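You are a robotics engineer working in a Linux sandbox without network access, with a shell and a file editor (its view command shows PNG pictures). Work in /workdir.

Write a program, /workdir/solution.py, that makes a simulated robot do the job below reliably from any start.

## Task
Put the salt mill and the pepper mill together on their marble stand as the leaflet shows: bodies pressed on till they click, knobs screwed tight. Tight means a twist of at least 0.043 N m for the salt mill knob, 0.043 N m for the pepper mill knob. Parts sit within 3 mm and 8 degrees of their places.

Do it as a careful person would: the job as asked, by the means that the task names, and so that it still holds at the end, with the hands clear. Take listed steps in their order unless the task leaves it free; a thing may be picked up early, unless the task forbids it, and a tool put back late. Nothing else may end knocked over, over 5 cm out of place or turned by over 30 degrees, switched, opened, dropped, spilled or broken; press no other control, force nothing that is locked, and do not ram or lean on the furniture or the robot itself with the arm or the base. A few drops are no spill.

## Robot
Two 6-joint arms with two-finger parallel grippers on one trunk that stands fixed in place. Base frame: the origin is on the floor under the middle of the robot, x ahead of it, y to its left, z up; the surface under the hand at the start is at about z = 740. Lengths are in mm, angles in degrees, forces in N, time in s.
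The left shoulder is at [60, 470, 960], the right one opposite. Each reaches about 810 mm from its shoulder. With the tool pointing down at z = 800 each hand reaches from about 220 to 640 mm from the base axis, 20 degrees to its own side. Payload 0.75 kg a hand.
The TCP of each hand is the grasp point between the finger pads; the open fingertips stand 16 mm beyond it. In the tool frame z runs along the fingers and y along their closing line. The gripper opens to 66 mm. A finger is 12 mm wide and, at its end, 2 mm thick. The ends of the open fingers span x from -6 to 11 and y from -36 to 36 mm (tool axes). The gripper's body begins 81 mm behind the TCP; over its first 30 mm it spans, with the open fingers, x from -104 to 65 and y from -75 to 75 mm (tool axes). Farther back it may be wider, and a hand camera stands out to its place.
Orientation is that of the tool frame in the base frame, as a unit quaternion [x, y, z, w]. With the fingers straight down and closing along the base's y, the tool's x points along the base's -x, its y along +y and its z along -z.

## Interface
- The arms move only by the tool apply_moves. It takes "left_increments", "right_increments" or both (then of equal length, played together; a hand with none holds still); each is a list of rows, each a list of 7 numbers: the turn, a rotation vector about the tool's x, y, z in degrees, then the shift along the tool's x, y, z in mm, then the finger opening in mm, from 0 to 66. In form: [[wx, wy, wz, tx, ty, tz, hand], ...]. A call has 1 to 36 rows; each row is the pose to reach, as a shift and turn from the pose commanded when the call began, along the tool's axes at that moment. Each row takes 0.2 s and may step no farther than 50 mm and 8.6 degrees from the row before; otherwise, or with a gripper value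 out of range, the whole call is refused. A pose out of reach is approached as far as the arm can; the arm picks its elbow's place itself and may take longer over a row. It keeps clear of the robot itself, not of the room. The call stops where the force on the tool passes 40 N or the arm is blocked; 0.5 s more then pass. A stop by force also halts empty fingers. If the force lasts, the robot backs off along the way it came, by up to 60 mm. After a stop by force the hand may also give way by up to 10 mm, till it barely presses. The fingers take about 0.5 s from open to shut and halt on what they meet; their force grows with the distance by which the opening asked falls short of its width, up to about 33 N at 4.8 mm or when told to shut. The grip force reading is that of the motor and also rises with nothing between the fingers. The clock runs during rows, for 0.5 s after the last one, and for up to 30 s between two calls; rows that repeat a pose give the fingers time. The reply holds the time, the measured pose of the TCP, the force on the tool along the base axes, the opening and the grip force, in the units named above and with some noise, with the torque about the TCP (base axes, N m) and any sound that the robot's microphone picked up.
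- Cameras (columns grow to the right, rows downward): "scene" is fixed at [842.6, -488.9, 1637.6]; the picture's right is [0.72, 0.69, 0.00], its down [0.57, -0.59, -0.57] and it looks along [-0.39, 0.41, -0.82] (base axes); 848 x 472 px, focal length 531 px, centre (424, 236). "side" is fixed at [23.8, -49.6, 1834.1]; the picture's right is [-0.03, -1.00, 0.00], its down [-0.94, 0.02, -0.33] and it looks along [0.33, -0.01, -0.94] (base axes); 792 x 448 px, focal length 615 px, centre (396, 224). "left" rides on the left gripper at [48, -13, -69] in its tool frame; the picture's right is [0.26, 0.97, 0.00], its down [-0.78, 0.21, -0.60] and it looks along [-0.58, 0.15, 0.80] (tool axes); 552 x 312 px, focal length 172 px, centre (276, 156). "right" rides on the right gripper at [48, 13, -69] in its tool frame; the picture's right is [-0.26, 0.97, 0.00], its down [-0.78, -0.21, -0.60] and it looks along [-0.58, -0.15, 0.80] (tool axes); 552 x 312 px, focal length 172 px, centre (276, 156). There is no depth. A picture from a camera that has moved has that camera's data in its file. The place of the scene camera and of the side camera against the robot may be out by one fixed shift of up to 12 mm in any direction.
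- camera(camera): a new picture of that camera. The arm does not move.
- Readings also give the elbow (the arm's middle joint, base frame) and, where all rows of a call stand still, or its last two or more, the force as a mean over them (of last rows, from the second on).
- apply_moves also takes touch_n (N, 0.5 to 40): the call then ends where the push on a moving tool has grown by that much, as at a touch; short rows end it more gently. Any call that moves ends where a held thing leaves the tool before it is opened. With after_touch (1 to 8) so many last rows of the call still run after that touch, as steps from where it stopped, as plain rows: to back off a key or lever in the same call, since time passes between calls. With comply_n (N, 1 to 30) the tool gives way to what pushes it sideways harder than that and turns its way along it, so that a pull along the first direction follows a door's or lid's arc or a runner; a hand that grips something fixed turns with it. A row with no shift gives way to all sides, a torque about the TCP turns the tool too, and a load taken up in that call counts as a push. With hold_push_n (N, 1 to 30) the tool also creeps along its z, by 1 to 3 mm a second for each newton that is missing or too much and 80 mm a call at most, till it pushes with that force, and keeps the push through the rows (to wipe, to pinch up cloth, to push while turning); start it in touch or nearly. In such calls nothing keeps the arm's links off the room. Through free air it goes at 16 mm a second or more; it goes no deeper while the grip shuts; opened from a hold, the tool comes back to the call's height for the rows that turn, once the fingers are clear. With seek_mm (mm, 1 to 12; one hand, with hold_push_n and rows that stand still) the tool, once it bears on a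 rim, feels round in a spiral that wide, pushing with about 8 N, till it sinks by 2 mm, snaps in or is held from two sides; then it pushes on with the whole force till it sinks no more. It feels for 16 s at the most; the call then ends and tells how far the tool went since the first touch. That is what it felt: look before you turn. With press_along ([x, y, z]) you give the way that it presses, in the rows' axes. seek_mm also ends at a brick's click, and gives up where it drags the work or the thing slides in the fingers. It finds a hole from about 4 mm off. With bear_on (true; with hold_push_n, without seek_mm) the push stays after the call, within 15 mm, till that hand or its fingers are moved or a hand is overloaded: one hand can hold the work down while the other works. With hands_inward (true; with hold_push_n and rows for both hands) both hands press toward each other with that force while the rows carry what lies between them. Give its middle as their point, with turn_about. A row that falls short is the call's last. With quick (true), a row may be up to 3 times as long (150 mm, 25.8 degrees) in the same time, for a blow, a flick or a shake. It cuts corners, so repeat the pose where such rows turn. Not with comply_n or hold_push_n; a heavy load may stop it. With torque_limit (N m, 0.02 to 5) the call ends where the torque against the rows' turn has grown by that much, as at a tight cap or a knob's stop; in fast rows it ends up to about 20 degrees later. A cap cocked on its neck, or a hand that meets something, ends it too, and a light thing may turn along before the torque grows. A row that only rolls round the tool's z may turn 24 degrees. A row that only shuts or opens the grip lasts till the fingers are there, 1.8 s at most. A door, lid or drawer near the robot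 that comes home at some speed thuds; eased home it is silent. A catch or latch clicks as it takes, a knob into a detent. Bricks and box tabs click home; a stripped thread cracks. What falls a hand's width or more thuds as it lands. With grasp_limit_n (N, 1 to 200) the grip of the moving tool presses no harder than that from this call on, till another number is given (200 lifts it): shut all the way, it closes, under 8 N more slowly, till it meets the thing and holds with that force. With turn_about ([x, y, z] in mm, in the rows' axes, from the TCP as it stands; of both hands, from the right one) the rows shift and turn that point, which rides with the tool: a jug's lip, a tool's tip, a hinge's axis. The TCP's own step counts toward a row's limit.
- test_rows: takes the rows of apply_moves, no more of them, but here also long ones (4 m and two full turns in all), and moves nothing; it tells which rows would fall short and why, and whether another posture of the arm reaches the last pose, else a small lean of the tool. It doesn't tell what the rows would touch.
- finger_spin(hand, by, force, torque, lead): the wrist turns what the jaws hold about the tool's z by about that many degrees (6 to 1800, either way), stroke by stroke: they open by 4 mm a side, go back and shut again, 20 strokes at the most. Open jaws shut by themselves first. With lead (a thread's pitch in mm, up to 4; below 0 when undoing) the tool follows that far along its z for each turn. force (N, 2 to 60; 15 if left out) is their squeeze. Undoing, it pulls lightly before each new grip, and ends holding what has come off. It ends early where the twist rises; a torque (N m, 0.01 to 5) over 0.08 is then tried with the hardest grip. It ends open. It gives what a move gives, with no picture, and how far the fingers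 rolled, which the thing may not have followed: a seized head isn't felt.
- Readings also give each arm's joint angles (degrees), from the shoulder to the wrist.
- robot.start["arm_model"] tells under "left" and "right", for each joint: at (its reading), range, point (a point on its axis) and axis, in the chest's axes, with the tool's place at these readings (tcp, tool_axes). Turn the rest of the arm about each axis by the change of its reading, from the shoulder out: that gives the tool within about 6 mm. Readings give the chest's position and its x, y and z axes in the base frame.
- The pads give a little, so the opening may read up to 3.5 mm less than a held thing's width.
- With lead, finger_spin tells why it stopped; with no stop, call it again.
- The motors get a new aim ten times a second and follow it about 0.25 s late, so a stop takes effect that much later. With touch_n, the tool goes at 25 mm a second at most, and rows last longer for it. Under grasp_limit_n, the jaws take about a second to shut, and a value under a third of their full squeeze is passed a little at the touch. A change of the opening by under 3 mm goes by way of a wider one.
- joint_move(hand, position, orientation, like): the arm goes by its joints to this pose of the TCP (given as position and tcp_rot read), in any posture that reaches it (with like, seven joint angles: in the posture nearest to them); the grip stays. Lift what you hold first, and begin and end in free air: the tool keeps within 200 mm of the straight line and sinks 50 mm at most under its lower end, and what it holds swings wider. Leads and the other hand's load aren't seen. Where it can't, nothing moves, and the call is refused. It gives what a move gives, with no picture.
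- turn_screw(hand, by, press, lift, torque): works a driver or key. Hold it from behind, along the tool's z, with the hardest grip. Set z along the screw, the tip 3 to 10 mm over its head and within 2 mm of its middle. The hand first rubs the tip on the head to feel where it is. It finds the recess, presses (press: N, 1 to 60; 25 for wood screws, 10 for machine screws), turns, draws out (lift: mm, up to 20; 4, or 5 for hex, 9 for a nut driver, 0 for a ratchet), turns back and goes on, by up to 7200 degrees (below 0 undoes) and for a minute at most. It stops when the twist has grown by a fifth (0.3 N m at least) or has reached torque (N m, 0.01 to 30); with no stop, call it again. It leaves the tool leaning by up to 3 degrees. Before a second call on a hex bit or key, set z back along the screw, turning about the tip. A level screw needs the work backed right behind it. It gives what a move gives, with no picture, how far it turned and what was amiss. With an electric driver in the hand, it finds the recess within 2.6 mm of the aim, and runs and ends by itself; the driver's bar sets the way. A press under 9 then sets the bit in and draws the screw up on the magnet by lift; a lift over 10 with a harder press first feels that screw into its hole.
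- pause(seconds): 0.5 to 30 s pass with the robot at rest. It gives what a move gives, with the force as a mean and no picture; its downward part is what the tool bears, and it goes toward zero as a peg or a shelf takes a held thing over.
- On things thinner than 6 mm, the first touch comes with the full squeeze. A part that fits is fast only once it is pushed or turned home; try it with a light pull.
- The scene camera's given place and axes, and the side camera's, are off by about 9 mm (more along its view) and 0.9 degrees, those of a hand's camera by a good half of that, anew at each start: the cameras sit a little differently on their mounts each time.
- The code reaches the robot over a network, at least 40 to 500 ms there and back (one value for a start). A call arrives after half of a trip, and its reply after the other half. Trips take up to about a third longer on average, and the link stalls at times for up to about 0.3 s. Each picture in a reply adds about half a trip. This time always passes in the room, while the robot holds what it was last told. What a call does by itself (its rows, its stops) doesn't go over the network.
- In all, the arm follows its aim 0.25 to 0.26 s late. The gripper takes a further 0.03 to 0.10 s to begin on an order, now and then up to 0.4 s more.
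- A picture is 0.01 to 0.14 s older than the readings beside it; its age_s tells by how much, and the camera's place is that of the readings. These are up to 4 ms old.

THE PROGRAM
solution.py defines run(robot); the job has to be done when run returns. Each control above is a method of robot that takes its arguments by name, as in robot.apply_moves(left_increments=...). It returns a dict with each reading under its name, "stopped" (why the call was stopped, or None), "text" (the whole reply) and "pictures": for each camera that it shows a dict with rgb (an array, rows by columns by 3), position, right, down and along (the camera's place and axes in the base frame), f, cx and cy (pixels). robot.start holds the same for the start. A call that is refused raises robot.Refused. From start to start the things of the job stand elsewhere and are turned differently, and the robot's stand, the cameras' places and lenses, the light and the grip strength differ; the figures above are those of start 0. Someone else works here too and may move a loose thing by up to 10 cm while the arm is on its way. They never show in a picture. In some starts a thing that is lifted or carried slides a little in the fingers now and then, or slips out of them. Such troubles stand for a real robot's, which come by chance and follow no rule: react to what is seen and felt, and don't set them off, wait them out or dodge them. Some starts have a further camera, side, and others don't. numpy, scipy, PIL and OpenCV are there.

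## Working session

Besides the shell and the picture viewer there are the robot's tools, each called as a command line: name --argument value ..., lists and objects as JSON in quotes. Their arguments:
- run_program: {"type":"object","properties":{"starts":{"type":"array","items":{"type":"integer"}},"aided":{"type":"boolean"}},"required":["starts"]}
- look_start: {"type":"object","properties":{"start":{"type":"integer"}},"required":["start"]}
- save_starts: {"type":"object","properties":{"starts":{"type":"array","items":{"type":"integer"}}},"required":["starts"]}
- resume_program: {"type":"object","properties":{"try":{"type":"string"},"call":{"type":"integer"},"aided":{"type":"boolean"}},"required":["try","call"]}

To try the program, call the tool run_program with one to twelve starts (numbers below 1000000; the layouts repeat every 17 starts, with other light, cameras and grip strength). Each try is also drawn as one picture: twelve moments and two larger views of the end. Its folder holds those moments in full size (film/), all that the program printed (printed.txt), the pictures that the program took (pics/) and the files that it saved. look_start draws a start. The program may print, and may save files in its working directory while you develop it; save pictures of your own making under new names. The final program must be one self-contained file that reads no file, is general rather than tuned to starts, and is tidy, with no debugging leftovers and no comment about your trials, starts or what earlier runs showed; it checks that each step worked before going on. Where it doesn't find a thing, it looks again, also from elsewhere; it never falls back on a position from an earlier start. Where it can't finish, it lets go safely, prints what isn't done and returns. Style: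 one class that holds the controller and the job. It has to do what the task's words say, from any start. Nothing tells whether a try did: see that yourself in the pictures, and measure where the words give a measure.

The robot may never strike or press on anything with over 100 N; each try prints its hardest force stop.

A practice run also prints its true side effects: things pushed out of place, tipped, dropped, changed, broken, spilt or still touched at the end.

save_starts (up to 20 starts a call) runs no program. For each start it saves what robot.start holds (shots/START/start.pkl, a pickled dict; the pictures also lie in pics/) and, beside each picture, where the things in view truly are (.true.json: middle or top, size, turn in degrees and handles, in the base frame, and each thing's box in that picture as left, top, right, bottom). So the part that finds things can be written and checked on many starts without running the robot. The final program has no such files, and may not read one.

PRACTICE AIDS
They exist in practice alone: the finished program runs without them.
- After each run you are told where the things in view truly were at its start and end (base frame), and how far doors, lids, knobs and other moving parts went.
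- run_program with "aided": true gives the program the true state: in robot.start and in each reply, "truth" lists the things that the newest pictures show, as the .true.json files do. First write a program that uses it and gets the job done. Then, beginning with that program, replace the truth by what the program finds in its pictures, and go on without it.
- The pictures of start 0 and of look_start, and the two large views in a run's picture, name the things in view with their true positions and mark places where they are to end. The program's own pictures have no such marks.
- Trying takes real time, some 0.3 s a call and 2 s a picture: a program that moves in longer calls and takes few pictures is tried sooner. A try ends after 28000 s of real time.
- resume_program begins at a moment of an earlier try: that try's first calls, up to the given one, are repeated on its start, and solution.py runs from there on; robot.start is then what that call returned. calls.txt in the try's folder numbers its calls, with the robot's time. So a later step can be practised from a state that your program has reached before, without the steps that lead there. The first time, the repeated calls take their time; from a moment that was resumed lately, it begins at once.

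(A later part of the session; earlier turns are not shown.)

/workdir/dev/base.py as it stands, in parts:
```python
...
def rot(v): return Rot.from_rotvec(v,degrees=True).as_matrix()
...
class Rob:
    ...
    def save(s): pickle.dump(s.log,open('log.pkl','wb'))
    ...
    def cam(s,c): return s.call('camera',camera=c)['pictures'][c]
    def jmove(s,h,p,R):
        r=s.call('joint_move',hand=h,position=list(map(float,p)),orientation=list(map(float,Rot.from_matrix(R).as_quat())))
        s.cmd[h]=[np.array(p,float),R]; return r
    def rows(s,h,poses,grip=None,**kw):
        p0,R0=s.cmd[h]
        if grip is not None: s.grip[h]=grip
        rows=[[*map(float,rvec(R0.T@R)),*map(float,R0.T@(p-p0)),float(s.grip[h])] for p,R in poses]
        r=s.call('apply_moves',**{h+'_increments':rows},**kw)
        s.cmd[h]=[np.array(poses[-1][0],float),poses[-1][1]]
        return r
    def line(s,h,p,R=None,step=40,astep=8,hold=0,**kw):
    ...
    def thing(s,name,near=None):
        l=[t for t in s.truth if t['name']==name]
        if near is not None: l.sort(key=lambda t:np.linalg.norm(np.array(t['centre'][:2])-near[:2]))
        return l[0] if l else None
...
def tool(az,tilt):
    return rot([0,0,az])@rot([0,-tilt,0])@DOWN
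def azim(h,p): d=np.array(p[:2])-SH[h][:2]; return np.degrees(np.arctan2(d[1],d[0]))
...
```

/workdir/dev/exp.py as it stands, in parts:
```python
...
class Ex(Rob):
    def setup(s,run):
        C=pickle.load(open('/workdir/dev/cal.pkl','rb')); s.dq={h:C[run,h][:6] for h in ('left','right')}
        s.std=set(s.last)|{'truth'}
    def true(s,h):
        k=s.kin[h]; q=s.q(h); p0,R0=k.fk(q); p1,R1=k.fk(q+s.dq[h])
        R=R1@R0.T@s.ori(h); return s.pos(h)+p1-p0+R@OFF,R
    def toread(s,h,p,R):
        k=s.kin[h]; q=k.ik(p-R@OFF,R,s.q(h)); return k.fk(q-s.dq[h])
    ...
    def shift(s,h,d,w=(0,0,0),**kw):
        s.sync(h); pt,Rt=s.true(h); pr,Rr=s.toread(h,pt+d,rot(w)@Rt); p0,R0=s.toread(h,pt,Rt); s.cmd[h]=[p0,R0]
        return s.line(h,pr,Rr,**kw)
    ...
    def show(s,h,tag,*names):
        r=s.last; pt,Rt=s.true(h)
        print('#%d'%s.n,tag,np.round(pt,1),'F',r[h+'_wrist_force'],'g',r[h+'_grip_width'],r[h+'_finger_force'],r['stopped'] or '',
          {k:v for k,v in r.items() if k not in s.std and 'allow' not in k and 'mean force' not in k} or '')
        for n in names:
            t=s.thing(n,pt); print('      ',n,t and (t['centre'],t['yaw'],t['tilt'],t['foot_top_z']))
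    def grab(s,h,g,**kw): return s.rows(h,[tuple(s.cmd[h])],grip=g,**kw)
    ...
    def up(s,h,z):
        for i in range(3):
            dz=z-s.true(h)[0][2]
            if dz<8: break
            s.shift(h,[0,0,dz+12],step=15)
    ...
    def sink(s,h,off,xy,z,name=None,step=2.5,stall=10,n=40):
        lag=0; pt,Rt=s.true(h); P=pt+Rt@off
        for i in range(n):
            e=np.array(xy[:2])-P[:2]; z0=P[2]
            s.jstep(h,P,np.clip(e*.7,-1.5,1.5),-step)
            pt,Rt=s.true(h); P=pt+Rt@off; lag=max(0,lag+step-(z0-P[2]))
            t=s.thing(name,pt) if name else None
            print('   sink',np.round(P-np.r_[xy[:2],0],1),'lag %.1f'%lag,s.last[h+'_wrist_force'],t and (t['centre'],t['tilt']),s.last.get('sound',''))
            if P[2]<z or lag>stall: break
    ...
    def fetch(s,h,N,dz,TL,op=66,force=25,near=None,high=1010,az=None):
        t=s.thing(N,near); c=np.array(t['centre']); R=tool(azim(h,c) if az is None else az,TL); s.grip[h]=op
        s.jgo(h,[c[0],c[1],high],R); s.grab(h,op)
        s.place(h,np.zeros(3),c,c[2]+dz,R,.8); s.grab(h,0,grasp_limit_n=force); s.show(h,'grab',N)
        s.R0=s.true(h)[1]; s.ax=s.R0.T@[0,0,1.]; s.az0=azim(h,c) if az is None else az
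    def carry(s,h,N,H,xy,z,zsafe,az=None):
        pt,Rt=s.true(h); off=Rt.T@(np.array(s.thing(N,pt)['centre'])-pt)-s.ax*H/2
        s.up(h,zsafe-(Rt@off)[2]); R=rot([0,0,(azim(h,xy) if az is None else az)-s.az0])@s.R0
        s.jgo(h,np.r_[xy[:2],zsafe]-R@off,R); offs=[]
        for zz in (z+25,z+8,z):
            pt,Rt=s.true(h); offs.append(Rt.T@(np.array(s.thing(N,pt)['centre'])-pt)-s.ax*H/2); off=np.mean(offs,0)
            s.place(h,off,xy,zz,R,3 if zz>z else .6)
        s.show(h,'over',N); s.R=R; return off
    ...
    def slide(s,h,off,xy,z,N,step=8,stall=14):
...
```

resume_program --try "015_start0" --call 73 --aided true

```text
start 0: the program ran to its end; ended at 176 s after 66 calls; force stops 1, the hardest at 40 N; side effects: none; picture: runs/017_start0/film.png
truly, at the start (base frame, mm): marble mill stand middle [482.0, -81.0, 751.0], turned 13.0 degrees; salt mill foot middle [362.0, 270.0, 761.0], turned 146.0 degrees; salt mill shaft middle [536.0, 223.0, 831.0], turned -90.0 degrees; salt burr ring middle [330.0, 41.0, 749.0], turned 53.0 degrees; mill spring middle [417.0, 208.0, 763.0], turned -153.0 degrees; mill bush middle [499.0, 65.0, 748.0], turned -45.0 degrees; salt mill top middle [410.0, 405.0, 757.0], turned -112.0 degrees; pepper mill foot middle [325.0, -133.0, 749.0], turned -13.0 degrees; pepper mill shaft middle [536.0, -313.0, 831.0], turned -90.0 degrees; pepper burr ring middle [357.0, -275.0, 761.0], turned 36.0 degrees; mill spring middle [533.0, -465.0, 751.0], turned -47.0 degrees; mill bush middle [451.0, -399.0, 760.0], turned 152.0 degrees; pepper mill top middle [561.0, -228.0, 769.0], turned -18.0 degrees; salt mill body middle [575.0, 394.0, 790.0], turned -20.0 degrees; salt mill knob middle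 [474.0, 193.0, 762.0], turned 158.0 degrees; pepper mill body middle [456.0, -493.0, 790.0], turned -56.0 degrees
truly, at the end (base frame, mm): marble mill stand middle [482.0, -81.0, 751.0], turned 12.0 degrees; salt mill foot middle [362.0, 270.0, 761.0], turned 146.0 degrees; salt mill shaft middle [536.0, 223.0, 831.0], turned -90.0 degrees; salt burr ring middle [330.0, 41.0, 749.0], turned 53.0 degrees; mill spring middle [417.0, 208.0, 763.0], turned -153.0 degrees; mill bush middle [499.0, 65.0, 748.0], turned -45.0 degrees; salt mill top middle [410.0, 405.0, 757.0], turned -112.0 degrees; pepper mill foot middle [532.0, -64.0, 767.0], turned -26.0 degrees; pepper mill shaft middle [532.0, -64.0, 837.0], turned -46.0 degrees; pepper burr ring middle [532.0, -65.0, 777.0], turned 41.0 degrees; mill spring middle [531.0, -63.0, 792.0], turned -62.0 degrees; mill bush middle [422.0, -396.0, 760.0], turned 147.0 degrees; pepper mill top middle [548.0, -238.0, 769.0], turned -24.0 degrees; salt mill body middle [575.0, 394.0, 790.0], turned -20.0 degrees; salt mill knob middle [474.0, 193.0, 762.0], turned 158.0 degrees; pepper mill body middle [438.0, -495.0, 790.0], turned -58.0 degrees
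#8 grab [ 351.2 -276.   770.9] F [-2.7, -0.9, 3.4] g 32.9 22.9  
       pepper burr ring ([351.0, -275.0, 761.0], 35.0, 0, [752.0, 770.0])
  fine 1 [-0.21  0.14] 946.3
  w [ 0.29 -1.36  0.12]
  fine 0 [ 0.16 -0.47] 918.7
  w [ 0.87 -1.27  0.04]
  fine 0 [ 0.17 -0.34] 918.4
  w [ 0.87 -1.27  0.04]
#12 over [530.7 -64.3 938.3] F [22.8, 18.7, 1.5] g 32.9 22.6  
       pepper burr ring ([532.0, -63.0, 927.0], 42.0, 2, [918.0, 937.0])
   sl [  0.1   1.3 904.6] lag 1.2 1.0 ([532.0, -62.0, 914.0], 1) 0 
   sl [  0.6   2.1 881.6] lag 9.3 -0.4 ([532.0, -62.0, 891.0], 0) 0 
   sl [ -0.3   1.9 869.6] lag 12.2 1.1 ([531.0, -62.0, 878.0], 1) 0 
   sl [  1.6   0.8 863. ] lag 20.6 3.0 ([533.0, -63.0, 872.0], 1) 0 
#20 open [531.6 -64.7 882.1] F [-6.2, -5.1, 2.3] g 49.9 0.1  {'heard': 'thud'}
       pepper burr ring ([532.0, -65.0, 777.0], 41.0, 0, [768.0, 786.0])
       pepper mill shaft ([531.0, -65.0, 837.0], -46.0, 0, [760.0, 915.0])
#21 up [531.  -66.  952.4] F [-0.5, -0.2, -6.1] g 49.9 0.0  
       pepper burr ring ([532.0, -65.0, 777.0], 41.0, 0, [768.0, 786.0])
STOPPED stopped in row 1 (right hand): the force on the tool passed its limit at 40 N (the readings are from after the stop); the commanded pose is now the measured one
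  fine 6 [-0.19  0.84] 769.4
  w [-1.4  -1.42  2.09]
#45 grab [ 532.  -458.4  769.7] F [10.4, 1.9, 30.3] g 14.0 9.2  {'stops so far': '1, the hardest at 40 N'}
       mill spring ([532.0, -456.0, 751.0], -46.0, 0, [740.0, 762.0])
  fine 0 [ 2.21 -0.03] 945.0
  w [ 0.86 -1.11 -0.18]
  fine 1 [-0.22  1.13] 921.6
  w [ 0.53 -1.42  0.08]
  fine 2 [ 0.46 -0.16] 918.2
  w [ 0.27 -1.38 -0.04]
#55 over [531.3 -64.9 949.8] F [15.5, 11.8, 2.4] g 11.9 9.0  {'stops so far': '1, the hardest at 40 N'}
       mill spring ([532.0, -63.0, 929.0], -7.0, 3, [918.0, 941.0])
   sl [  0.6  -1.6 899.8] lag 0.0 0.0 ([533.0, -65.0, 911.0], 3) 0 
   sl [  1.5   0.3 877.5] lag 7.7 2.0 ([533.0, -63.0, 889.0], 4) 1 
   sl [  1.4   0.5 867.4] lag 12.6 3.3 ([533.0, -63.0, 879.0], 4) 1 
   sl [  0.7   2.4 859.2] lag 19.4 2.7 ([533.0, -62.0, 871.0], 3) 1 
#63 open [531.3 -63.7 887.5] F [5.0, 3.6, 4.0] g 29.9 0.0  {'stops so far': '1, the hardest at 40 N'}
       mill spring ([531.0, -63.0, 792.0], -62.0, 0, [781.0, 803.0])
       pepper mill shaft ([532.0, -64.0, 837.0], -46.0, 0, [760.0, 915.0])
#65 up [529.3 -64.1 973. ] F [-1.4, 0.1, -6.3] g 29.9 0.1  {'stops so far': '1, the hardest at 40 N'}
       mill spring ([531.0, -63.0, 792.0], -62.0, 0, [781.0, 803.0])
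calls 66
```

```bash
cd /workdir; cat > solution.py <<'EOF'
import sys; sys.path.insert(0,'/workdir/dev')
from exp import *
def run(robot):
    b=Ex(robot); b.setup('007_start0'); h='right'
    foot=np.array([532,-64,758]);S='pepper mill shaft'
    N='pepper mill body'
    b.fetch(h,N,34,22,66,200); off=b.carry(h,N,100,foot,920,935); b.cam(h)
    b.slide(h,off,foot,790,N,step=15,stall=30); b.cam(h)
    b.sink(h,off,foot,750,N,stall=25,step=4); b.cam(h); print(b.last['text'][-300:])
    b.grab(h,66); b.show(h,'open',N,S,'mill spring'); b.up(h,990); b.show(h,'up',N); b.cam(h)
    print('calls',b.n)
    b.save()
EOF
sed -i "s/s.last.get('sound','')/s.last.get('heard','')/g" dev/exp.py; tail -1 runs/017_start0/calls.txt
```

```text
139 175.5 s camera
```

resume_program --try "017_start0" --call 139 --aided true

```text
start 0: the program ran to its end; ended at 232 s after 47 calls; force stops 1, the hardest at 40 N; side effects: none; picture: runs/018_start0/film.png
truly, at the start (base frame, mm): marble mill stand middle [482.0, -81.0, 751.0], turned 13.0 degrees; salt mill foot middle [362.0, 270.0, 761.0], turned 146.0 degrees; salt mill shaft middle [536.0, 223.0, 831.0], turned -90.0 degrees; salt burr ring middle [330.0, 41.0, 749.0], turned 53.0 degrees; mill spring middle [417.0, 208.0, 763.0], turned -153.0 degrees; mill bush middle [499.0, 65.0, 748.0], turned -45.0 degrees; salt mill top middle [410.0, 405.0, 757.0], turned -112.0 degrees; pepper mill foot middle [325.0, -133.0, 749.0], turned -13.0 degrees; pepper mill shaft middle [536.0, -313.0, 831.0], turned -90.0 degrees; pepper burr ring middle [357.0, -275.0, 761.0], turned 36.0 degrees; mill spring middle [533.0, -465.0, 751.0], turned -47.0 degrees; mill bush middle [451.0, -399.0, 760.0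], turned 152.0 degrees; pepper mill top middle [561.0, -228.0, 769.0], turned -18.0 degrees; salt mill body middle [575.0, 394.0, 790.0], turned -20.0 degrees; salt mill knob middle [474.0, 193.0, 762.0], turned 158.0 degrees; pepper mill body middle [456.0, -493.0, 790.0], turned -56.0 degrees
truly, at the end (base frame, mm): marble mill stand middle [482.0, -81.0, 751.0], turned 12.0 degrees; salt mill foot middle [362.0, 270.0, 761.0], turned 146.0 degrees; salt mill shaft middle [536.0, 223.0, 831.0], turned -90.0 degrees; salt burr ring middle [330.0, 41.0, 749.0], turned 53.0 degrees; mill spring middle [417.0, 208.0, 763.0], turned -153.0 degrees; mill bush middle [499.0, 65.0, 748.0], turned -45.0 degrees; salt mill top middle [410.0, 405.0, 757.0], turned -112.0 degrees; pepper mill foot middle [532.0, -64.0, 767.0], turned -26.0 degrees; pepper mill shaft middle [532.0, -64.0, 837.0], turned -46.0 degrees; pepper burr ring middle [532.0, -65.0, 777.0], turned 40.0 degrees; mill spring middle [532.0, -63.0, 792.0], turned -62.0 degrees; mill bush middle [422.0, -396.0, 760.0], turned 147.0 degrees; pepper mill top middle [548.0, -238.0, 769.0], turned -24.0 degrees; salt mill body middle [575.0, 394.0, 790.0], turned -20.0 degrees; salt mill knob middle [474.0, 193.0, 762.0], turned 158.0 degrees; pepper mill body middle [532.0, -64.0, 820.0], turned -13.0 degrees
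r [ 534.5  -64.1 1013.6] F [9.1, 7.9, 3.6] g 47.2 33.0  
       pepper mill body ([535.0, -63.0, 979.0], -13.0, 1, [928.0, 1029.0])
   sl [  1.4  -1.2 898.9] lag 0.0 4.5 ([535.0, -64.0, 949.0], 1) 0 
   sl [ -0.9  -0.7 854.1] lag 0.1 0.6 ([532.0, -64.0, 904.0], 0) 0 
   sl [ -0.6   0.5 830.1] lag 6.1 0.1 ([532.0, -63.0, 880.0], 1) 0 
   sl [  2.8   3.2 826.6] lag 17.7 2.7 ([534.0, -61.0, 877.0], 2) 0 
   sl [  0.6   2.  816.9] lag 23.0 3.3 ([532.0, -62.0, 867.0], 2) 0 
   sl [  1.    1.5 801.7] lag 22.8 4.2 ([533.0, -63.0, 852.0], 1) 0 
   sl [  0.3   1.1 789.2] lag 23.0 3.4 ([533.0, -63.0, 839.0], 1) 0 
   sink [ -1.2  -1.3 782.8] lag 0.0 [-7.4, -6.8, 0.8] ([531.0, -65.0, 833.0], 0) 
   sink [ -1.3  -1.6 780.6] lag 1.9 [2.6, 3.5, 3.6] ([531.0, -65.0, 831.0], 0) 
   sink [ -1.2  -1.6 777.5] lag 2.8 [3.6, 2.5, 2.1] ([531.0, -65.0, 828.0], 0) 
   sink [ -1.   -1.1 774.4] lag 3.7 [-0.4, 0.0, 3.1] ([531.0, -65.0, 825.0], 0) 
   sink [ -1.4  -1.7 769.8] lag 3.1 [-11.9, -10.4, 1.6] ([531.0, -65.0, 820.0], 0) snap
   sink [ -1.1  -1.3 769.5] lag 6.8 [-12.2, -9.5, 4.8] ([532.0, -65.0, 820.0], 0) 
   sink [  0.    0.1 769.5] lag 10.8 [-10.4, -7.8, 8.4] ([532.0, -64.0, 820.0], 1) 
   sink [  1.1   1.  769.9] lag 15.2 [-9.8, -8.7, 11.5] ([533.0, -64.0, 820.0], 1) 
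   sink [  0.6   1.7 766.8] lag 16.0 [-11.7, -10.6, 11.5] ([532.0, -64.0, 820.0], 0) 
   sink [  0.7   1.9 766.6] lag 19.8 [-2.4, -2.6, 13.7] ([532.0, -64.0, 820.0], 0) 
   sink [  1.3   1.8 764.6] lag 21.8 [1.2, 2.0, 14.8] ([532.0, -64.0, 820.0], 0) 
   sink [  0.9   1.4 764.4] lag 25.6 [-7.8, -5.4, 14.2] ([532.0, -64.0, 820.0], 0) 
angles: [40.3, 47.5, 0.0, 58.7, 1.8, 51.3, -1.6]
right_elbow: [258.9, -300.9, 1119.0]
right joints allow a turn about the tool's z of: [170.0, -170.0]
chest position: [-0.3, 0.1, 960.0]
chest axes: [[1.0, 0.0, 0.0002], [0.0, 1.0, -0.0001], [-0.0002, 0.0001, 1.0]]
stops so far: 1, the hardest at 40 N
#44 open [532.8 -63.7 849.6] F [-5.3, -3.9, -0.4] g 65.9 0.1  {'right hand out of reach, approached as far as the arm can': "row 1 (row 1: the arm can't take that pose from this posture; short by 0.0 mm and 4.0 degrees)"}
       pepper mill body ([532.0, -64.0, 820.0], -13.0, 0, [770.0, 870.0])
       pepper mill shaft ([532.0, -64.0, 837.0], -46.0, 0, [760.0, 915.0])
       mill spring ([532.0, -63.0, 792.0], -62.0, 0, [781.0, 803.0])
#46 up [ 523.4  -72.6 1020.8] F [-16.9, -15.3, -7.4] g 65.9 0.1  
       pepper mill body ([532.0, -64.0, 820.0], -13.0, 0, [770.0, 870.0])
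calls 47
```

```bash
cd /workdir; cat > solution.py <<'EOF'
import sys; sys.path.insert(0,'/workdir/dev')
from exp import *
def run(robot):
    b=Ex(robot); b.setup('007_start0'); h='right'
    foot=np.array([532,-64,758]);S='pepper mill shaft'
    N='mill bush'
    b.fetch(h,N,15,20,56,25,near=np.array([422,-396,0])); off=b.carry(h,N,16,foot,921,940); b.cam(h)
    b.sink(h,off,foot,900,N,stall=30,step=4); b.cam(h)
    b.slide(h,off,foot,875,N,step=8,stall=30)
    b.sink(h,off,foot,850,N,stall=15,step=3); b.cam(h)
    b.grab(h,56); b.show(h,'open',N,S); b.up(h,960); b.show(h,'up',N); b.cam(h)
    N='pepper mill top'
    b.fetch(h,N,10,20,66,25); b.cam(h); b.show(h,'top',N,S)
    print('calls',b.n)
    b.save()
EOF
tail -1 runs/018_start0/calls.txt
```

```text
186 232.0 s camera
```

resume_program --try "018_start0" --call 186 --aided true

```text
start 0: the program ran to its end; ended at 290 s after 50 calls; force stops 0; side effects: pepper mill crown is still touched; picture: runs/019_start0/film.png
truly, at the start (base frame, mm): marble mill stand middle [482.0, -81.0, 751.0], turned 13.0 degrees; salt mill foot middle [362.0, 270.0, 761.0], turned 146.0 degrees; salt mill shaft middle [536.0, 223.0, 831.0], turned -90.0 degrees; salt burr ring middle [330.0, 41.0, 749.0], turned 53.0 degrees; mill spring middle [417.0, 208.0, 763.0], turned -153.0 degrees; mill bush middle [499.0, 65.0, 748.0], turned -45.0 degrees; salt mill top middle [410.0, 405.0, 757.0], turned -112.0 degrees; pepper mill foot middle [325.0, -133.0, 749.0], turned -13.0 degrees; pepper mill shaft middle [536.0, -313.0, 831.0], turned -90.0 degrees; pepper burr ring middle [357.0, -275.0, 761.0], turned 36.0 degrees; mill spring middle [533.0, -465.0, 751.0], turned -47.0 degrees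; mill bush middle [451.0, -399.0, 760.0], turned 152.0 degrees; pepper mill top middle [561.0, -228.0, 769.0], turned -18.0 degrees; salt mill body middle [575.0, 394.0, 790.0], turned -20.0 degrees; salt mill knob middle [474.0, 193.0, 762.0], turned 158.0 degrees; pepper mill body middle [456.0, -493.0, 790.0], turned -56.0 degrees
truly, at the end (base frame, mm): marble mill stand middle [482.0, -81.0, 751.0], turned 12.0 degrees; salt mill foot middle [362.0, 270.0, 761.0], turned 146.0 degrees; salt mill shaft middle [536.0, 223.0, 831.0], turned -90.0 degrees; salt burr ring middle [330.0, 41.0, 749.0], turned 53.0 degrees; mill spring middle [417.0, 208.0, 763.0], turned -153.0 degrees; mill bush middle [499.0, 65.0, 748.0], turned -45.0 degrees; salt mill top middle [410.0, 405.0, 757.0], turned -112.0 degrees; pepper mill foot middle [532.0, -64.0, 767.0], turned -26.0 degrees; pepper mill shaft middle [532.0, -64.0, 837.0], turned -46.0 degrees; pepper burr ring middle [532.0, -64.0, 777.0], turned 40.0 degrees; mill spring middle [532.0, -63.0, 792.0], turned -62.0 degrees; mill bush middle [532.0, -64.0, 871.0], turned 175.0 degrees; pepper mill top middle [548.0, -237.0, 769.0], turned -25.0 degrees; salt mill body middle [575.0, 394.0, 790.0], turned -20.0 degrees; salt mill knob middle [474.0, 193.0, 762.0], turned 158.0 degrees; pepper mill body middle [532.0, -64.0, 820.0], turned -13.0 degrees
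  fine 0 [ 0.72 -0.19] 774.3
  w [-0.14  0.08  0.28]
#9 grab [ 422.2 -395.5  774.1] F [-0.7, -0.3, 4.3] g 36.7 22.8  
       mill bush ([422.0, -393.0, 760.0], 146.0, 0, [752.0, 768.0])
  fine 1 [-0.51  1.21] 936.1
  w [ 0.27 -1.03 -0.04]
  fine 0 [-1.88  0.02] 921.7
  w [ 0.37 -0.74  0.02]
  fine 6 [ 1.25 -0.06] 917.3
  w [ 0.66 -1.11 -0.12]
#19 over [529.8 -64.9 940.6] F [0.9, -0.6, -3.5] g 36.7 22.1  
       mill bush ([531.0, -64.0, 926.0], 175.0, 1, [917.0, 934.0])
   sink [ -1.7  -0.3 917. ] lag 3.7 [-9.2, -6.6, -4.9] ([530.0, -64.0, 925.0], 1) 
   sink [ -0.7  -0.4 917.4] lag 8.0 [-8.2, -6.6, -2.7] ([531.0, -64.0, 926.0], 1) 
   sink [  1.4   0.7 918. ] lag 12.7 [-1.8, -1.4, 0.9] ([533.0, -63.0, 926.0], 1) 
   sink [ -0.1  -0.4 916. ] lag 14.6 [-10.7, -8.7, -1.5] ([532.0, -64.0, 924.0], 1) 
   sink [  0.4  -0.  912.9] lag 15.5 [-10.2, -8.3, -0.7] ([532.0, -64.0, 921.0], 1) 
   sink [ -1.   -0.9 906.5] lag 13.2 [-16.2, -15.9, -3.4] ([531.0, -65.0, 915.0], 2) 
   sink [ -0.8  -0.8 904.6] lag 15.3 [-9.8, -8.2, -0.8] ([531.0, -65.0, 913.0], 2) 
   sink [  0.5   0.5 903.8] lag 18.5 [-3.1, -3.5, 2.0] ([532.0, -63.0, 912.0], 2) 
   sink [ -0.2   0.1 898.2] lag 16.9 [-8.4, -7.0, 0.6] ([532.0, -64.0, 907.0], 2) 
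   sl [  0.2   0.2 880.2] lag 0.0 1.9 ([532.0, -64.0, 889.0], 2) 0 
   sink [ -1.3  -1.3 866.8] lag 3.2 [1.7, 1.2, -3.6] ([530.0, -65.0, 875.0], 2) 
   sink [ -1.1  -0.7 867.2] lag 6.6 [0.0, 1.1, -1.5] ([531.0, -65.0, 875.0], 2) 
   sink [ -0.3   0.  867.6] lag 10.1 [-0.7, -1.4, -0.6] ([532.0, -64.0, 876.0], 1) 
   sink [ -0.    0.3 866.8] lag 12.3 [-9.4, -8.3, -1.8] ([532.0, -64.0, 875.0], 1) 
   sink [  0.3   0.5 866.9] lag 15.4 [0.4, 0.2, 2.9] ([532.0, -63.0, 875.0], 1) 
#39 open [530.3 -65.  889.9] F [-15.8, -12.8, -1.1] g 55.6 0.1  
       mill bush ([532.0, -64.0, 871.0], 175.0, 0, [863.0, 879.0])
       pepper mill shaft ([532.0, -64.0, 837.0], -46.0, 0, [760.0, 915.0])
#40 up [529.7 -65.6 963.9] F [-9.4, -9.1, -5.7] g 55.6 0.0  
       mill bush ([532.0, -64.0, 871.0], 175.0, 0, [863.0, 879.0])
  fine 0 [-0.63  0.32] 780.2
  w [-0.17  0.28  0.16]
#49 grab [ 548.3 -238.2  779.1] F [-3.1, -1.4, 3.5] g 50.6 22.6  
       pepper mill top ([548.0, -237.0, 769.0], -25.0, 1, [752.0, 787.0])
#50 top [ 548.3 -238.2  779.1] F [-3.1, -1.4, 3.5] g 50.6 22.6  
       pepper mill top ([548.0, -237.0, 769.0], -24.0, 1, [752.0, 787.0])
       pepper mill shaft ([532.0, -64.0, 837.0], -46.0, 0, [760.0, 915.0])
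calls 50
```

```bash
cd /workdir; cat > solution.py <<'EOF'
import sys; sys.path.insert(0,'/workdir/dev')
from exp import *
def run(robot):
    b=Ex(robot); b.setup('007_start0'); h='right'; b.grip[h]=0
    foot=np.array([532,-64,758]);S='pepper mill shaft'
    N='pepper mill top'; b.R0=b.true(h)[1]; b.ax=b.R0.T@[0,0,1.]; b.az0=azim(h,[548,-237])
    off=b.carry(h,N,34,foot,921,945); b.cam(h)
    b.sink(h,off,foot,905,N,stall=30,step=4); b.cam(h)
    b.slide(h,off,foot,875,N,step=6,stall=24); b.show(h,'stuck',N,S); b.cam(h)
    for i in range(9):
        pt,Rt=b.true(h); P=pt+Rt@off; w=np.array([0,0,-5.])
        b.shift(h,P+rot(w)@(pt-P)-pt+np.r_[(foot-P)[:2]*.6,0],w); b.show(h,'turn',N,S)
    b.sink(h,off,foot,850,N,stall=10,step=3); b.cam(h)
    b.grab(h,66); b.show(h,'open',N,S); b.up(h,960); b.show(h,'up',N); b.cam(h)
    print('calls',b.n)
    b.save()
EOF
tail -1 runs/019_start0/calls.txt
```

```text
236 290.0 s camera
```

resume_program --try "019_start0" --call 235 --aided true

```text
start 0: the program ran to its end; ended at 329 s after 45 calls; force stops 0; side effects: none; picture: runs/020_start0/film.png
truly, at the start (base frame, mm): marble mill stand middle [482.0, -81.0, 751.0], turned 13.0 degrees; salt mill foot middle [362.0, 270.0, 761.0], turned 146.0 degrees; salt mill shaft middle [536.0, 223.0, 831.0], turned -90.0 degrees; salt burr ring middle [330.0, 41.0, 749.0], turned 53.0 degrees; mill spring middle [417.0, 208.0, 763.0], turned -153.0 degrees; mill bush middle [499.0, 65.0, 748.0], turned -45.0 degrees; salt mill top middle [410.0, 405.0, 757.0], turned -112.0 degrees; pepper mill foot middle [325.0, -133.0, 749.0], turned -13.0 degrees; pepper mill shaft middle [536.0, -313.0, 831.0], turned -90.0 degrees; pepper burr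 ring middle [357.0, -275.0, 761.0], turned 36.0 degrees; mill spring middle [533.0, -465.0, 751.0], turned -47.0 degrees; mill bush middle [451.0, -399.0, 760.0], turned 152.0 degrees; pepper mill top middle [561.0, -228.0, 769.0], turned -18.0 degrees; salt mill body middle [575.0, 394.0, 790.0], turned -20.0 degrees; salt mill knob middle [474.0, 193.0, 762.0], turned 158.0 degrees; pepper mill body middle [456.0, -493.0, 790.0], turned -56.0 degrees
truly, at the end (base frame, mm): marble mill stand middle [482.0, -81.0, 751.0], turned 12.0 degrees; salt mill foot middle [362.0, 270.0, 761.0], turned 146.0 degrees; salt mill shaft middle [536.0, 223.0, 831.0], turned -90.0 degrees; salt burr ring middle [330.0, 41.0, 749.0], turned 53.0 degrees; mill spring middle [417.0, 208.0, 763.0], turned -153.0 degrees; mill bush middle [499.0, 65.0, 748.0], turned -45.0 degrees; salt mill top middle [410.0, 405.0, 757.0], turned -112.0 degrees; pepper mill foot middle [532.0, -63.0, 767.0], turned -29.0 degrees; pepper mill shaft middle [532.0, -63.0, 837.0], turned -45.0 degrees; pepper mill top middle [532.0, -63.0, 888.0], turned -51.0 degrees; salt mill body middle [575.0, 394.0, 790.0], turned -20.0 degrees; salt mill knob middle [474.0, 193.0, 762.0], turned 158.0 degrees; pepper mill body middle [532.0, -63.0, 820.0], turned -17.0 degrees; pepper mill knob middle [627.0, -325.0, 750.0], turned -84.0 degrees; prep board middle [454.0, 223.0, 751.0], turned -90.0 degrees; mill leaflet middle [719.0, -69.0, 873.0], turned -91.0 degrees
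63.0, 903.0], -14.0, 1, [885.0, 921.0])
       pepper mill shaft ([533.0, -63.0, 837.0], -45.0, 0, [760.0, 915.0])
#29 turn [531.4 -64.8 912.7] F [-0.2, -0.7, 11.9] g 50.6 22.6  
       pepper mill top ([532.0, -64.0, 903.0], -19.0, 1, [885.0, 920.0])
       pepper mill shaft ([532.0, -64.0, 837.0], -45.0, 0, [760.0, 915.0])
#30 turn [530.4 -65.4 912.3] F [-8.5, -8.6, 9.7] g 50.6 22.5  
       pepper mill top ([531.0, -64.0, 903.0], -24.0, 1, [885.0, 920.0])
       pepper mill shaft ([532.0, -64.0, 837.0], -45.0, 0, [760.0, 915.0])
#31 turn [529.7 -65.7 911.8] F [-9.5, -9.8, 9.8] g 50.6 22.5  
       pepper mill top ([531.0, -64.0, 902.0], -29.0, 1, [885.0, 919.0])
       pepper mill shaft ([531.0, -64.0, 837.0], -45.0, 1, [760.0, 915.0])
#32 turn [527.7 -67.2 898.4] F [-12.4, -11.8, 2.5] g 50.6 23.1  
       pepper mill top ([529.0, -66.0, 888.0], -34.0, 1, [871.0, 906.0])
       pepper mill shaft ([530.0, -65.0, 838.0], -40.0, 1, [760.0, 916.0])
#33 turn [529.9 -66.3 897.9] F [-15.0, -15.4, 3.2] g 50.6 22.3  
       pepper mill top ([531.0, -65.0, 888.0], -39.0, 0, [871.0, 905.0])
       pepper mill shaft ([531.0, -64.0, 838.0], -40.0, 0, [760.0, 915.0])
#34 turn [530.8 -64.8 898.1] F [-15.5, -16.0, 2.7] g 50.6 22.5  
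       pepper mill top ([532.0, -63.0, 888.0], -44.0, 0, [871.0, 905.0])
       pepper mill shaft ([532.0, -64.0, 838.0], -40.0, 1, [760.0, 915.0])
#35 turn [531.6 -64.2 898.1] F [-16.1, -16.6, 2.3] g 50.6 22.6  
       pepper mill top ([533.0, -62.0, 888.0], -49.0, 0, [871.0, 905.0])
       pepper mill shaft ([532.0, -63.0, 838.0], -42.0, 1, [760.0, 915.0])
#36 turn [531.3 -63.9 898.1] F [-14.7, -16.6, 3.3] g 50.6 23.1  
       pepper mill top ([533.0, -62.0, 888.0], -54.0, 0, [871.0, 905.0])
       pepper mill shaft ([532.0, -62.0, 838.0], -45.0, 1, [760.0, 915.0])
   sink [  0.3  -0.1 871.1] lag 3.0 [-8.8, -9.3, 6.3] ([533.0, -61.0, 888.0], 1) 
   sink [  0.8   0.3 871. ] lag 5.9 [7.8, 7.7, 13.6] ([534.0, -61.0, 888.0], 1) pop
   sink [  1.4   0.4 871. ] lag 8.9 [-14.9, -15.2, 7.8] ([534.0, -61.0, 888.0], 1) 
   sink [  0.6   0.  870.9] lag 11.8 [-12.6, -14.1, 9.5] ([534.0, -61.0, 888.0], 1) 
#42 open [527.6 -62.5 881.9] F [5.2, 4.7, 4.7] g 65.5 0.1  
       pepper mill top ([532.0, -64.0, 888.0], -54.0, 0, [871.0, 905.0])
       pepper mill shaft ([532.0, -63.0, 838.0], -45.0, 0, [760.0, 915.0])
#44 up [511.6 -75.9 983. ] F [-4.8, -4.4, -0.9] g 65.5 0.2  
       pepper mill top ([532.0, -63.0, 888.0], -51.0, 0, [871.0, 905.0])
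calls 45
```

```bash
cd /workdir
cat > solution.py <<'EOF'
import sys; sys.path.insert(0,'/workdir/dev')
from exp import *
def run(robot):
    b=Ex(robot); b.setup('007_start0'); h='right'
    foot=np.array([532,-63.3,758]);S='pepper mill shaft'
    N='pepper mill knob'
    b.fetch(h,N,12,22,36,20,az=0); b.cam(h)
    off=b.carry(h,N,19,foot,919,945,az=55); b.cam(h); b.cam('left')
    b.sink(h,off,foot,895,N,stall=26,step=4); b.cam(h)
    for i in range(6):
        pt,Rt=b.true(h); P=pt+Rt@off; w=np.array([0,0,-10.])
        b.shift(h,P+rot(w)@(pt-P)-pt+np.r_[(foot-P)[:2]*.6,0],w); b.show(h,'turn',N)
    b.grab(h,30); b.show(h,'open',N,S); b.cam(h)
    print('calls',b.n)
    b.save()
EOF
tail -1 runs/020_start0/calls.txt
```

```text
280 329.0 s camera
```

resume_program --try "020_start0" --call 280 --aided true

```text
start 0: the program ran to its end; ended at 375 s after 43 calls; force stops 0; side effects: pepper mill crown is still touched; picture: runs/021_start0/film.png
truly, at the start (base frame, mm): marble mill stand middle [482.0, -81.0, 751.0], turned 13.0 degrees; salt mill foot middle [362.0, 270.0, 761.0], turned 146.0 degrees; salt mill shaft middle [536.0, 223.0, 831.0], turned -90.0 degrees; salt burr ring middle [330.0, 41.0, 749.0], turned 53.0 degrees; mill spring middle [417.0, 208.0, 763.0], turned -153.0 degrees; mill bush middle [499.0, 65.0, 748.0], turned -45.0 degrees; salt mill top middle [410.0, 405.0, 757.0], turned -112.0 degrees; pepper mill foot middle [325.0, -133.0, 749.0], turned -13.0 degrees; pepper mill shaft middle [536.0, -313.0, 831.0], turned -90.0 degrees; pepper burr ring middle [357.0, -275.0, 761.0], turned 36.0 degrees; mill spring middle [533.0, -465.0, 751.0], turned -47.0 degrees; mill bush middle [451.0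, -399.0, 760.0], turned 152.0 degrees; pepper mill top middle [561.0, -228.0, 769.0], turned -18.0 degrees; salt mill body middle [575.0, 394.0, 790.0], turned -20.0 degrees; salt mill knob middle [474.0, 193.0, 762.0], turned 158.0 degrees; pepper mill body middle [456.0, -493.0, 790.0], turned -56.0 degrees
truly, at the end (base frame, mm): marble mill stand middle [482.0, -81.0, 751.0], turned 12.0 degrees; salt mill foot middle [362.0, 270.0, 761.0], turned 146.0 degrees; salt mill shaft middle [536.0, 223.0, 831.0], turned -90.0 degrees; salt burr ring middle [330.0, 41.0, 749.0], turned 53.0 degrees; mill spring middle [417.0, 208.0, 763.0], turned -153.0 degrees; mill bush middle [499.0, 65.0, 748.0], turned -45.0 degrees; salt mill top middle [410.0, 405.0, 757.0], turned -112.0 degrees; pepper mill foot middle [532.0, -63.0, 767.0], turned -28.0 degrees; pepper mill shaft middle [531.0, -63.0, 837.0], turned -49.0 degrees; mill bush middle [531.0, -63.0, 871.0], turned 163.0 degrees; pepper mill top middle [531.0, -63.0, 888.0], turned -52.0 degrees; salt mill body middle [575.0, 394.0, 790.0], turned -20.0 degrees; pepper mill body middle [532.0, -64.0, 820.0], turned -18.0 degrees; pepper mill knob middle [531.0, -63.0, 920.0], turned -91.0 degrees; mill leaflet middle [719.0, -69.0, 873.0], turned -91.0 degrees; prep board middle [454.0, 223.0, 751.0], turned -90.0 degrees
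  fine 0 [-0.03  0.15] 762.2
  w [-0.04  0.54 -0.21]
#8 grab [ 626.5 -325.4  760.6] F [0.1, 0.0, 3.6] g 16.0 19.3  
       pepper mill knob ([627.0, -323.0, 750.0], -83.0, 0, [740.0, 759.0])
  fine 2 [-1.94  1.73] 941.7
  w [ 0.17 -0.79  0.14]
  fine 0 [ 1.21 -0.99] 920.8
  w [ 0.55 -0.95 -0.18]
  fine 6 [-0.24 -1.65] 922.6
  w [ 0.4  -0.54  0.13]
#22 over [531.9 -60.9 943.9] F [13.0, 9.7, 1.7] g 16.0 19.0  
       pepper mill knob ([532.0, -62.0, 932.0], -28.0, 1, [922.0, 942.0])
   sink [  0.5   1.3 922.5] lag 3.9 [5.5, 4.6, 0.9] ([532.0, -62.0, 932.0], 1) 
   sink [ -0.3   0.9 922.1] lag 7.5 [8.2, 7.4, 2.8] ([532.0, -62.0, 932.0], 1) 
   sink [ -0.8  -1.4 916.1] lag 5.5 [4.9, 3.4, 2.3] ([531.0, -65.0, 926.0], 1) 
   sink [ -0.2  -1.1 916.2] lag 9.6 [-2.1, -1.8, 1.3] ([531.0, -64.0, 926.0], 1) 
   sink [ -0.2  -1.  915.1] lag 12.5 [-2.9, -2.4, 2.5] ([532.0, -64.0, 925.0], 1) 
   sink [ -1.1  -0.6 910.2] lag 11.6 [-16.0, -12.7, -1.6] ([531.0, -64.0, 920.0], 0) 
   sink [  0.2   0.2 910.2] lag 15.7 [-0.8, -1.0, 5.3] ([532.0, -63.0, 920.0], 0) 
   sink [  1.3   1.1 910.2] lag 19.7 [-14.8, -10.8, 4.8] ([533.0, -62.0, 920.0], 1) 
   sink [  1.4   1.2 910.2] lag 23.7 [-1.8, -1.8, 7.9] ([533.0, -62.0, 920.0], 1) 
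   sink [  0.9   0.9 909.9] lag 27.4 [-13.0, -9.5, 8.6] ([532.0, -62.0, 920.0], 1) 
#36 turn [533.9 -61.5 927.6] F [9.3, 7.4, 13.6] g 16.0 19.3  
       pepper mill knob ([533.0, -62.0, 920.0], -40.0, 1, [910.0, 930.0])
#37 turn [532.4 -62.8 927.1] F [3.7, 1.7, 9.8] g 16.0 19.3  
       pepper mill knob ([532.0, -63.0, 920.0], -51.0, 0, [910.0, 930.0])
#38 turn [531.1 -64.5 926.7] F [-13.2, -12.4, 5.3] g 16.0 18.8  
       pepper mill knob ([531.0, -63.0, 920.0], -61.0, 0, [910.0, 930.0])
#39 turn [531.8 -63.9 926.5] F [-13.2, -12.6, 4.7] g 15.8 19.1  
       pepper mill knob ([532.0, -62.0, 920.0], -71.0, 0, [910.0, 930.0])
#40 turn [533.1 -63.  926.5] F [-13.9, -13.8, 6.2] g 15.8 19.0  
       pepper mill knob ([534.0, -61.0, 920.0], -81.0, 1, [910.0, 930.0])
#41 turn [534.  -62.8 926.7] F [7.2, 7.5, 13.2] g 16.0 19.0  
       pepper mill knob ([534.0, -60.0, 920.0], -91.0, 1, [910.0, 930.0])
#42 open [533.  -62.8 923.3] F [-14.3, -15.4, 3.0] g 29.9 0.1  {'heard': 'snap'}
       pepper mill knob ([531.0, -63.0, 920.0], -91.0, 0, [910.0, 929.0])
       pepper mill shaft ([531.0, -63.0, 837.0], -49.0, 0, [760.0, 915.0])
calls 43
```

```bash
cd /workdir; cat > solution.py <<'EOF'
import sys; sys.path.insert(0,'/workdir/dev')
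from exp import *
def run(robot):
    b=Ex(robot); b.setup('007_start0'); h='right'; b.grip[h]=30
    S='pepper mill shaft'; N='pepper mill knob'; B='pepper mill body'
    b.shift(h,[0,0,45],step=10)
    G=np.array([2.5,0,9.])
    def pose(az,z):
        R=tool(az,22); return b.toread(h,np.array([531.5,-63.3,z])-R@G,R)
    def st(tag):
        pt,Rt=b.true(h); k,s,o=b.thing(N),b.thing(S),b.thing(B); r=b.last
        print(tag,np.round(pt+Rt@G-[531.5,-63.3,0],1),'k',k['centre'],k['yaw'],k['tilt'],'s',s and s['yaw'],'b',o and o['yaw'],'Mz',r[h+'_moment'][2],r[h+'_wrist_force'][2],r.get('heard',''),r['stopped'] or '')
    bias=np.array([1.5,1.3,6]); z=923
    p,R=pose(85,z+40); b.jmove(h,p+bias,R); p,R=pose(85,z); b.line(h,p+bias,R,step=8); st('start')
    for i in range(16):
        b.grab(h,0,grasp_limit_n=15)
        b.rows(h,[(p+bias,R) for p,R in (pose(a,z) for a in np.linspace(85,-5,13)[1:])]); st('t%d'%i)
        b.grab(h,28)
        b.rows(h,[(p+bias,R) for p,R in (pose(a,z) for a in np.linspace(-5,85,13)[1:])])
        if i%4==0: st('  back')
    b.save()
EOF
tail -1 runs/021_start0/calls.txt
```

```text
323 374.7 s camera
```

resume_program --try "021_start0" --call 323 --aided true

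```text
start 0: the program ran to its end; ended at 520 s after 67 calls; force stops 0; side effects: none; picture: runs/022_start0/film.png
truly, at the start (base frame, mm): marble mill stand middle [482.0, -81.0, 751.0], turned 13.0 degrees; salt mill foot middle [362.0, 270.0, 761.0], turned 146.0 degrees; salt mill shaft middle [536.0, 223.0, 831.0], turned -90.0 degrees; salt burr ring middle [330.0, 41.0, 749.0], turned 53.0 degrees; mill spring middle [417.0, 208.0, 763.0], turned -153.0 degrees; mill bush middle [499.0, 65.0, 748.0], turned -45.0 degrees; salt mill top middle [410.0, 405.0, 757.0], turned -112.0 degrees; pepper mill foot middle [325.0, -133.0, 749.0], turned -13.0 degrees; pepper mill shaft middle [536.0, -313.0, 831.0], turned -90.0 degrees; pepper burr ring middle [357.0, -275.0, 761.0], turned 36.0 degrees; mill spring middle [533.0, -465.0, 751.0], turned -47.0 degrees; mill bush middle [451.0, -399.0, 760.0], turned 152.0 degrees; pepper mill top middle [561.0, -228.0, 769.0], turned -18.0 degrees; salt mill body middle [575.0, 394.0, 790.0], turned -20.0 degrees; salt mill knob middle [474.0, 193.0, 762.0], turned 158.0 degrees; pepper mill body middle [456.0, -493.0, 790.0], turned -56.0 degrees
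truly, at the end (base frame, mm): marble mill stand middle [482.0, -81.0, 751.0], turned 12.0 degrees; salt mill foot middle [362.0, 270.0, 761.0], turned 146.0 degrees; salt mill shaft middle [536.0, 223.0, 831.0], turned -90.0 degrees; salt burr ring middle [330.0, 41.0, 749.0], turned 53.0 degrees; mill spring middle [417.0, 208.0, 763.0], turned -153.0 degrees; mill bush middle [499.0, 65.0, 748.0], turned -45.0 degrees; salt mill top middle [410.0, 405.0, 757.0], turned -112.0 degrees; pepper mill foot middle [532.0, -64.0, 767.0], turned -26.0 degrees; pepper mill top middle [532.0, -64.0, 888.0], turned -21.0 degrees; salt mill body middle [575.0, 394.0, 790.0], turned -20.0 degrees; salt mill knob middle [474.0, 193.0, 762.0], turned 158.0 degrees; pepper mill body middle [532.0, -64.0, 820.0], turned -17.0 degrees; pepper mill knob middle [533.0, -64.0, 917.0], turned -42.0 degrees; mill leaflet middle [719.0, -69.0, 873.0], turned -91.0 degrees; prep board middle [454.0, 223.0, 751.0], turned -90.0 degrees; prep board middle [433.0, -311.0, 751.0], turned -96.0 degrees
start [  1.5   1.2 913.2] k [532.0, -63.0, 920.0] -86.0 0 s None b -18.0 Mz 0.06 7.4 snap 
t0 [ -1.9  -0.7 917.2] k [532.0, -62.0, 921.0] -176.0 1 s None b -18.0 Mz 0.05 -1.0  
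  back [ -1.5  -1.6 918.9] k [532.0, -64.0, 920.0] -168.0 0 s None b -17.0 Mz -0.05 -3.3 pop 
t1 [ -1.3   0.4 918.8] k [535.0, -61.0, 920.0] 101.0 1 s None b -19.0 Mz 0.1 0.1  
t2 [ -2.2  -0.8 918.7] k [534.0, -62.0, 920.0] 13.0 1 s None b -18.0 Mz 0.03 0.1  
t3 [ -1.2  -0.5 918.7] k [533.0, -61.0, 919.0] -75.0 1 s None b -18.0 Mz 0.05 -0.5  
t4 [ -0.3  -0.  917.5] k [533.0, -61.0, 920.0] -164.0 1 s None b -18.0 Mz 0.09 -0.4  
  back [ -0.8  -0.9 918.9] k [533.0, -64.0, 919.0] -160.0 0 s None b -18.0 Mz -0.07 -3.3  
t5 [ -1.3  -0.9 919.2] k [534.0, -62.0, 919.0] 111.0 1 s None b -18.0 Mz 0.11 0.7  
t6 [ -2.1  -0.2 917.7] k [534.0, -61.0, 920.0] 24.0 1 s None b -18.0 Mz 0.07 -0.4  
t7 [ -2.3  -0.6 917.9] k [532.0, -61.0, 919.0] -61.0 1 s None b -18.0 Mz 0.06 -0.4  
t8 [ -2.8  -1.2 918.8] k [532.0, -62.0, 919.0] -147.0 1 s None b -18.0 Mz 0.06 -0.5  
  back [ -1.9  -0.9 918.4] k [533.0, -64.0, 919.0] -144.0 0 s None b -17.0 Mz -0.11 -3.6  
t9 [ -0.7  -0.4 919.1] k [534.0, -61.0, 919.0] 127.0 1 s None b -18.0 Mz 0.08 0.7  
t10 [ -0.5   0.1 919. ] k [534.0, -61.0, 919.0] 38.0 1 s None b -17.0 Mz 0.07 0.9  
t11 [ -1.9   0.2 919.3] k [534.0, -61.0, 918.0] -51.0 1 s None b -18.0 Mz 0.12 -0.7  
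t12 [ -2.1  -0.5 918.5] k [533.0, -61.0, 918.0] -139.0 1 s None b -17.0 Mz 0.09 -0.3  
  back [ -0.6  -1.3 919.6] k [532.0, -64.0, 918.0] -137.0 0 s None b -17.0 Mz -0.1 -3.4  
t13 [ -2.   -0.7 919.4] k [533.0, -62.0, 918.0] 133.0 1 s None b -17.0 Mz 0.07 -0.2  
t14 [  0.8   0.6 920.2] k [534.0, -60.0, 918.0] 45.0 1 s None b -17.0 Mz -0.06 9.6  
t15 [ -0.9  -0.2 919.3] k [533.0, -61.0, 918.0] -44.0 1 s None b -17.0 Mz 0.05 0.8
```

```bash
cd /workdir; sed -i "s/S='pepper mill shaft'/S='pepper mill top'/; s/z=923/z=922/; s/range(16)/range(15)/" solution.py; tail -1 runs/022_start0/calls.txt
```

```text
390 519.5 s apply_moves
```

resume_program --try "022_start0" --call 390 --aided true

```text
start 0: the program ran to its end; ended at 655 s after 63 calls; force stops 0; side effects: none; picture: runs/023_start0/film.png
truly, at the start (base frame, mm): marble mill stand middle [482.0, -81.0, 751.0], turned 13.0 degrees; salt mill foot middle [362.0, 270.0, 761.0], turned 146.0 degrees; salt mill shaft middle [536.0, 223.0, 831.0], turned -90.0 degrees; salt burr ring middle [330.0, 41.0, 749.0], turned 53.0 degrees; mill spring middle [417.0, 208.0, 763.0], turned -153.0 degrees; mill bush middle [499.0, 65.0, 748.0], turned -45.0 degrees; salt mill top middle [410.0, 405.0, 757.0], turned -112.0 degrees; pepper mill foot middle [325.0, -133.0, 749.0], turned -13.0 degrees; pepper mill shaft middle [536.0, -313.0, 831.0], turned -90.0 degrees; pepper burr ring middle [357.0, -275.0, 761.0], turned 36.0 degrees; mill spring middle [533.0, -465.0, 751.0], turned -47.0 degrees; mill bush middle [451.0, -399.0, 760.0], turned 152.0 degrees; pepper mill top middle [561.0, -228.0, 769.0], turned -18.0 degrees; salt mill body middle [575.0, 394.0, 790.0], turned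 -20.0 degrees; salt mill knob middle [474.0, 193.0, 762.0], turned 158.0 degrees; pepper mill body middle [456.0, -493.0, 790.0], turned -56.0 degrees
truly, at the end (base frame, mm): marble mill stand middle [482.0, -81.0, 751.0], turned 12.0 degrees; salt mill foot middle [362.0, 270.0, 761.0], turned 146.0 degrees; salt mill shaft middle [536.0, 223.0, 831.0], turned -90.0 degrees; salt burr ring middle [330.0, 41.0, 749.0], turned 53.0 degrees; mill spring middle [417.0, 208.0, 763.0], turned -153.0 degrees; mill bush middle [499.0, 65.0, 748.0], turned -45.0 degrees; salt mill top middle [410.0, 405.0, 757.0], turned -112.0 degrees; pepper mill foot middle [533.0, -64.0, 767.0], turned -24.0 degrees; pepper mill top middle [533.0, -64.0, 888.0], turned -54.0 degrees; salt mill body middle [575.0, 394.0, 790.0], turned -20.0 degrees; salt mill knob middle [474.0, 193.0, 762.0], turned 158.0 degrees; pepper mill body middle [533.0, -64.0, 820.0], turned -19.0 degrees; pepper mill knob middle [533.0, -64.0, 915.0], turned 94.0 degrees; mill leaflet middle [719.0, -69.0, 873.0], turned -91.0 degrees; prep board middle [454.0, 223.0, 751.0], turned -90.0 degrees; prep board middle [433.0, -311.0, 751.0], turned -96.0 degrees
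start [  0.3  -0.1 913.4] k [533.0, -64.0, 917.0] -42.0 0 s -21.0 b -17.0 Mz 0.04 7.4  
t0 [ -1.    0.4 916.6] k [535.0, -61.0, 918.0] -127.0 1 s -64.0 b -18.0 Mz 0.06 0.5  
  back [ -0.4  -0.8 917.2] k [533.0, -64.0, 917.0] -124.0 0 s -64.0 b -17.0 Mz -0.09 -4.1  
t1 [ -1.5  -0.8 917.5] k [533.0, -62.0, 917.0] 146.0 1 s -78.0 b -17.0 Mz 0.06 0.0  
t2 [ -2.2  -0.4 917.3] k [534.0, -61.0, 917.0] 58.0 1 s -92.0 b -17.0 Mz 0.1 0.4  
t3 [ -1.5  -0.2 917. ] k [534.0, -61.0, 917.0] -27.0 1 s -125.0 b -18.0 Mz 0.08 0.3  
t4 [ -1.3  -0.2 917.6] k [534.0, -61.0, 917.0] -114.0 1 s -154.0 b -18.0 Mz -0.08 2.4  
  back [ -1.4  -1.7 916.7] k [532.0, -64.0, 917.0] -113.0 0 s -156.0 b -18.0 Mz -0.08 -3.6  
t5 [ -2.3  -0.5 917. ] k [533.0, -61.0, 917.0] 158.0 1 s 175.0 b -18.0 Mz 0.07 1.0  
t6 [ -1.6  -0.5 917.5] k [534.0, -61.0, 917.0] 70.0 1 s 139.0 b -18.0 Mz 0.08 0.6  
t7 [ -2.    0.1 918.2] k [533.0, -61.0, 917.0] -16.0 1 s 124.0 b -18.0 Mz 0.08 0.1  
t8 [ -1.    0.1 917.7] k [535.0, -61.0, 916.0] -105.0 1 s 96.0 b -18.0 Mz 0.07 -0.6  
  back [ -0.9  -1.4 917.2] k [533.0, -64.0, 916.0] -103.0 0 s 95.0 b -18.0 Mz -0.08 -3.5 snap 
t9 [ -1.8  -1.  916.9] k [533.0, -62.0, 917.0] 168.0 1 s 62.0 b -18.0 Mz 0.06 0.2  
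t10 [ -2.5  -1.6 916.5] k [532.0, -62.0, 916.0] 83.0 1 s 30.0 b -18.0 Mz 0.09 0.4  
t11 [ -1.5  -0.5 917.7] k [533.0, -61.0, 916.0] -3.0 1 s 7.0 b -18.0 Mz 0.03 0.0  
t12 [ -1.6  -1.  918.3] k [533.0, -62.0, 916.0] -92.0 1 s -5.0 b -17.0 Mz 0.11 -0.1  
  back [ -1.5  -0.5 917.8] k [533.0, -64.0, 916.0] -91.0 0 s -7.0 b -17.0 Mz -0.08 -3.4 pop 
t13 [ -1.6  -0.5 918.6] k [533.0, -61.0, 916.0] 179.0 1 s -38.0 b -19.0 Mz 0.08 0.0  
t14 [ -1.6  -0.1 918.6] k [533.0, -61.0, 916.0] 93.0 1 s -50.0 b -19.0 Mz 0.06 -0.4
```

```bash
cd /workdir; sed -i "s/z=922/z=923/; s/range(15)/range(12)/; s/b.save()/b.cam(h); b.cam('scene'); b.save()/" solution.py; tail -1 runs/023_start0/calls.txt
```

```text
453 655.1 s apply_moves
```

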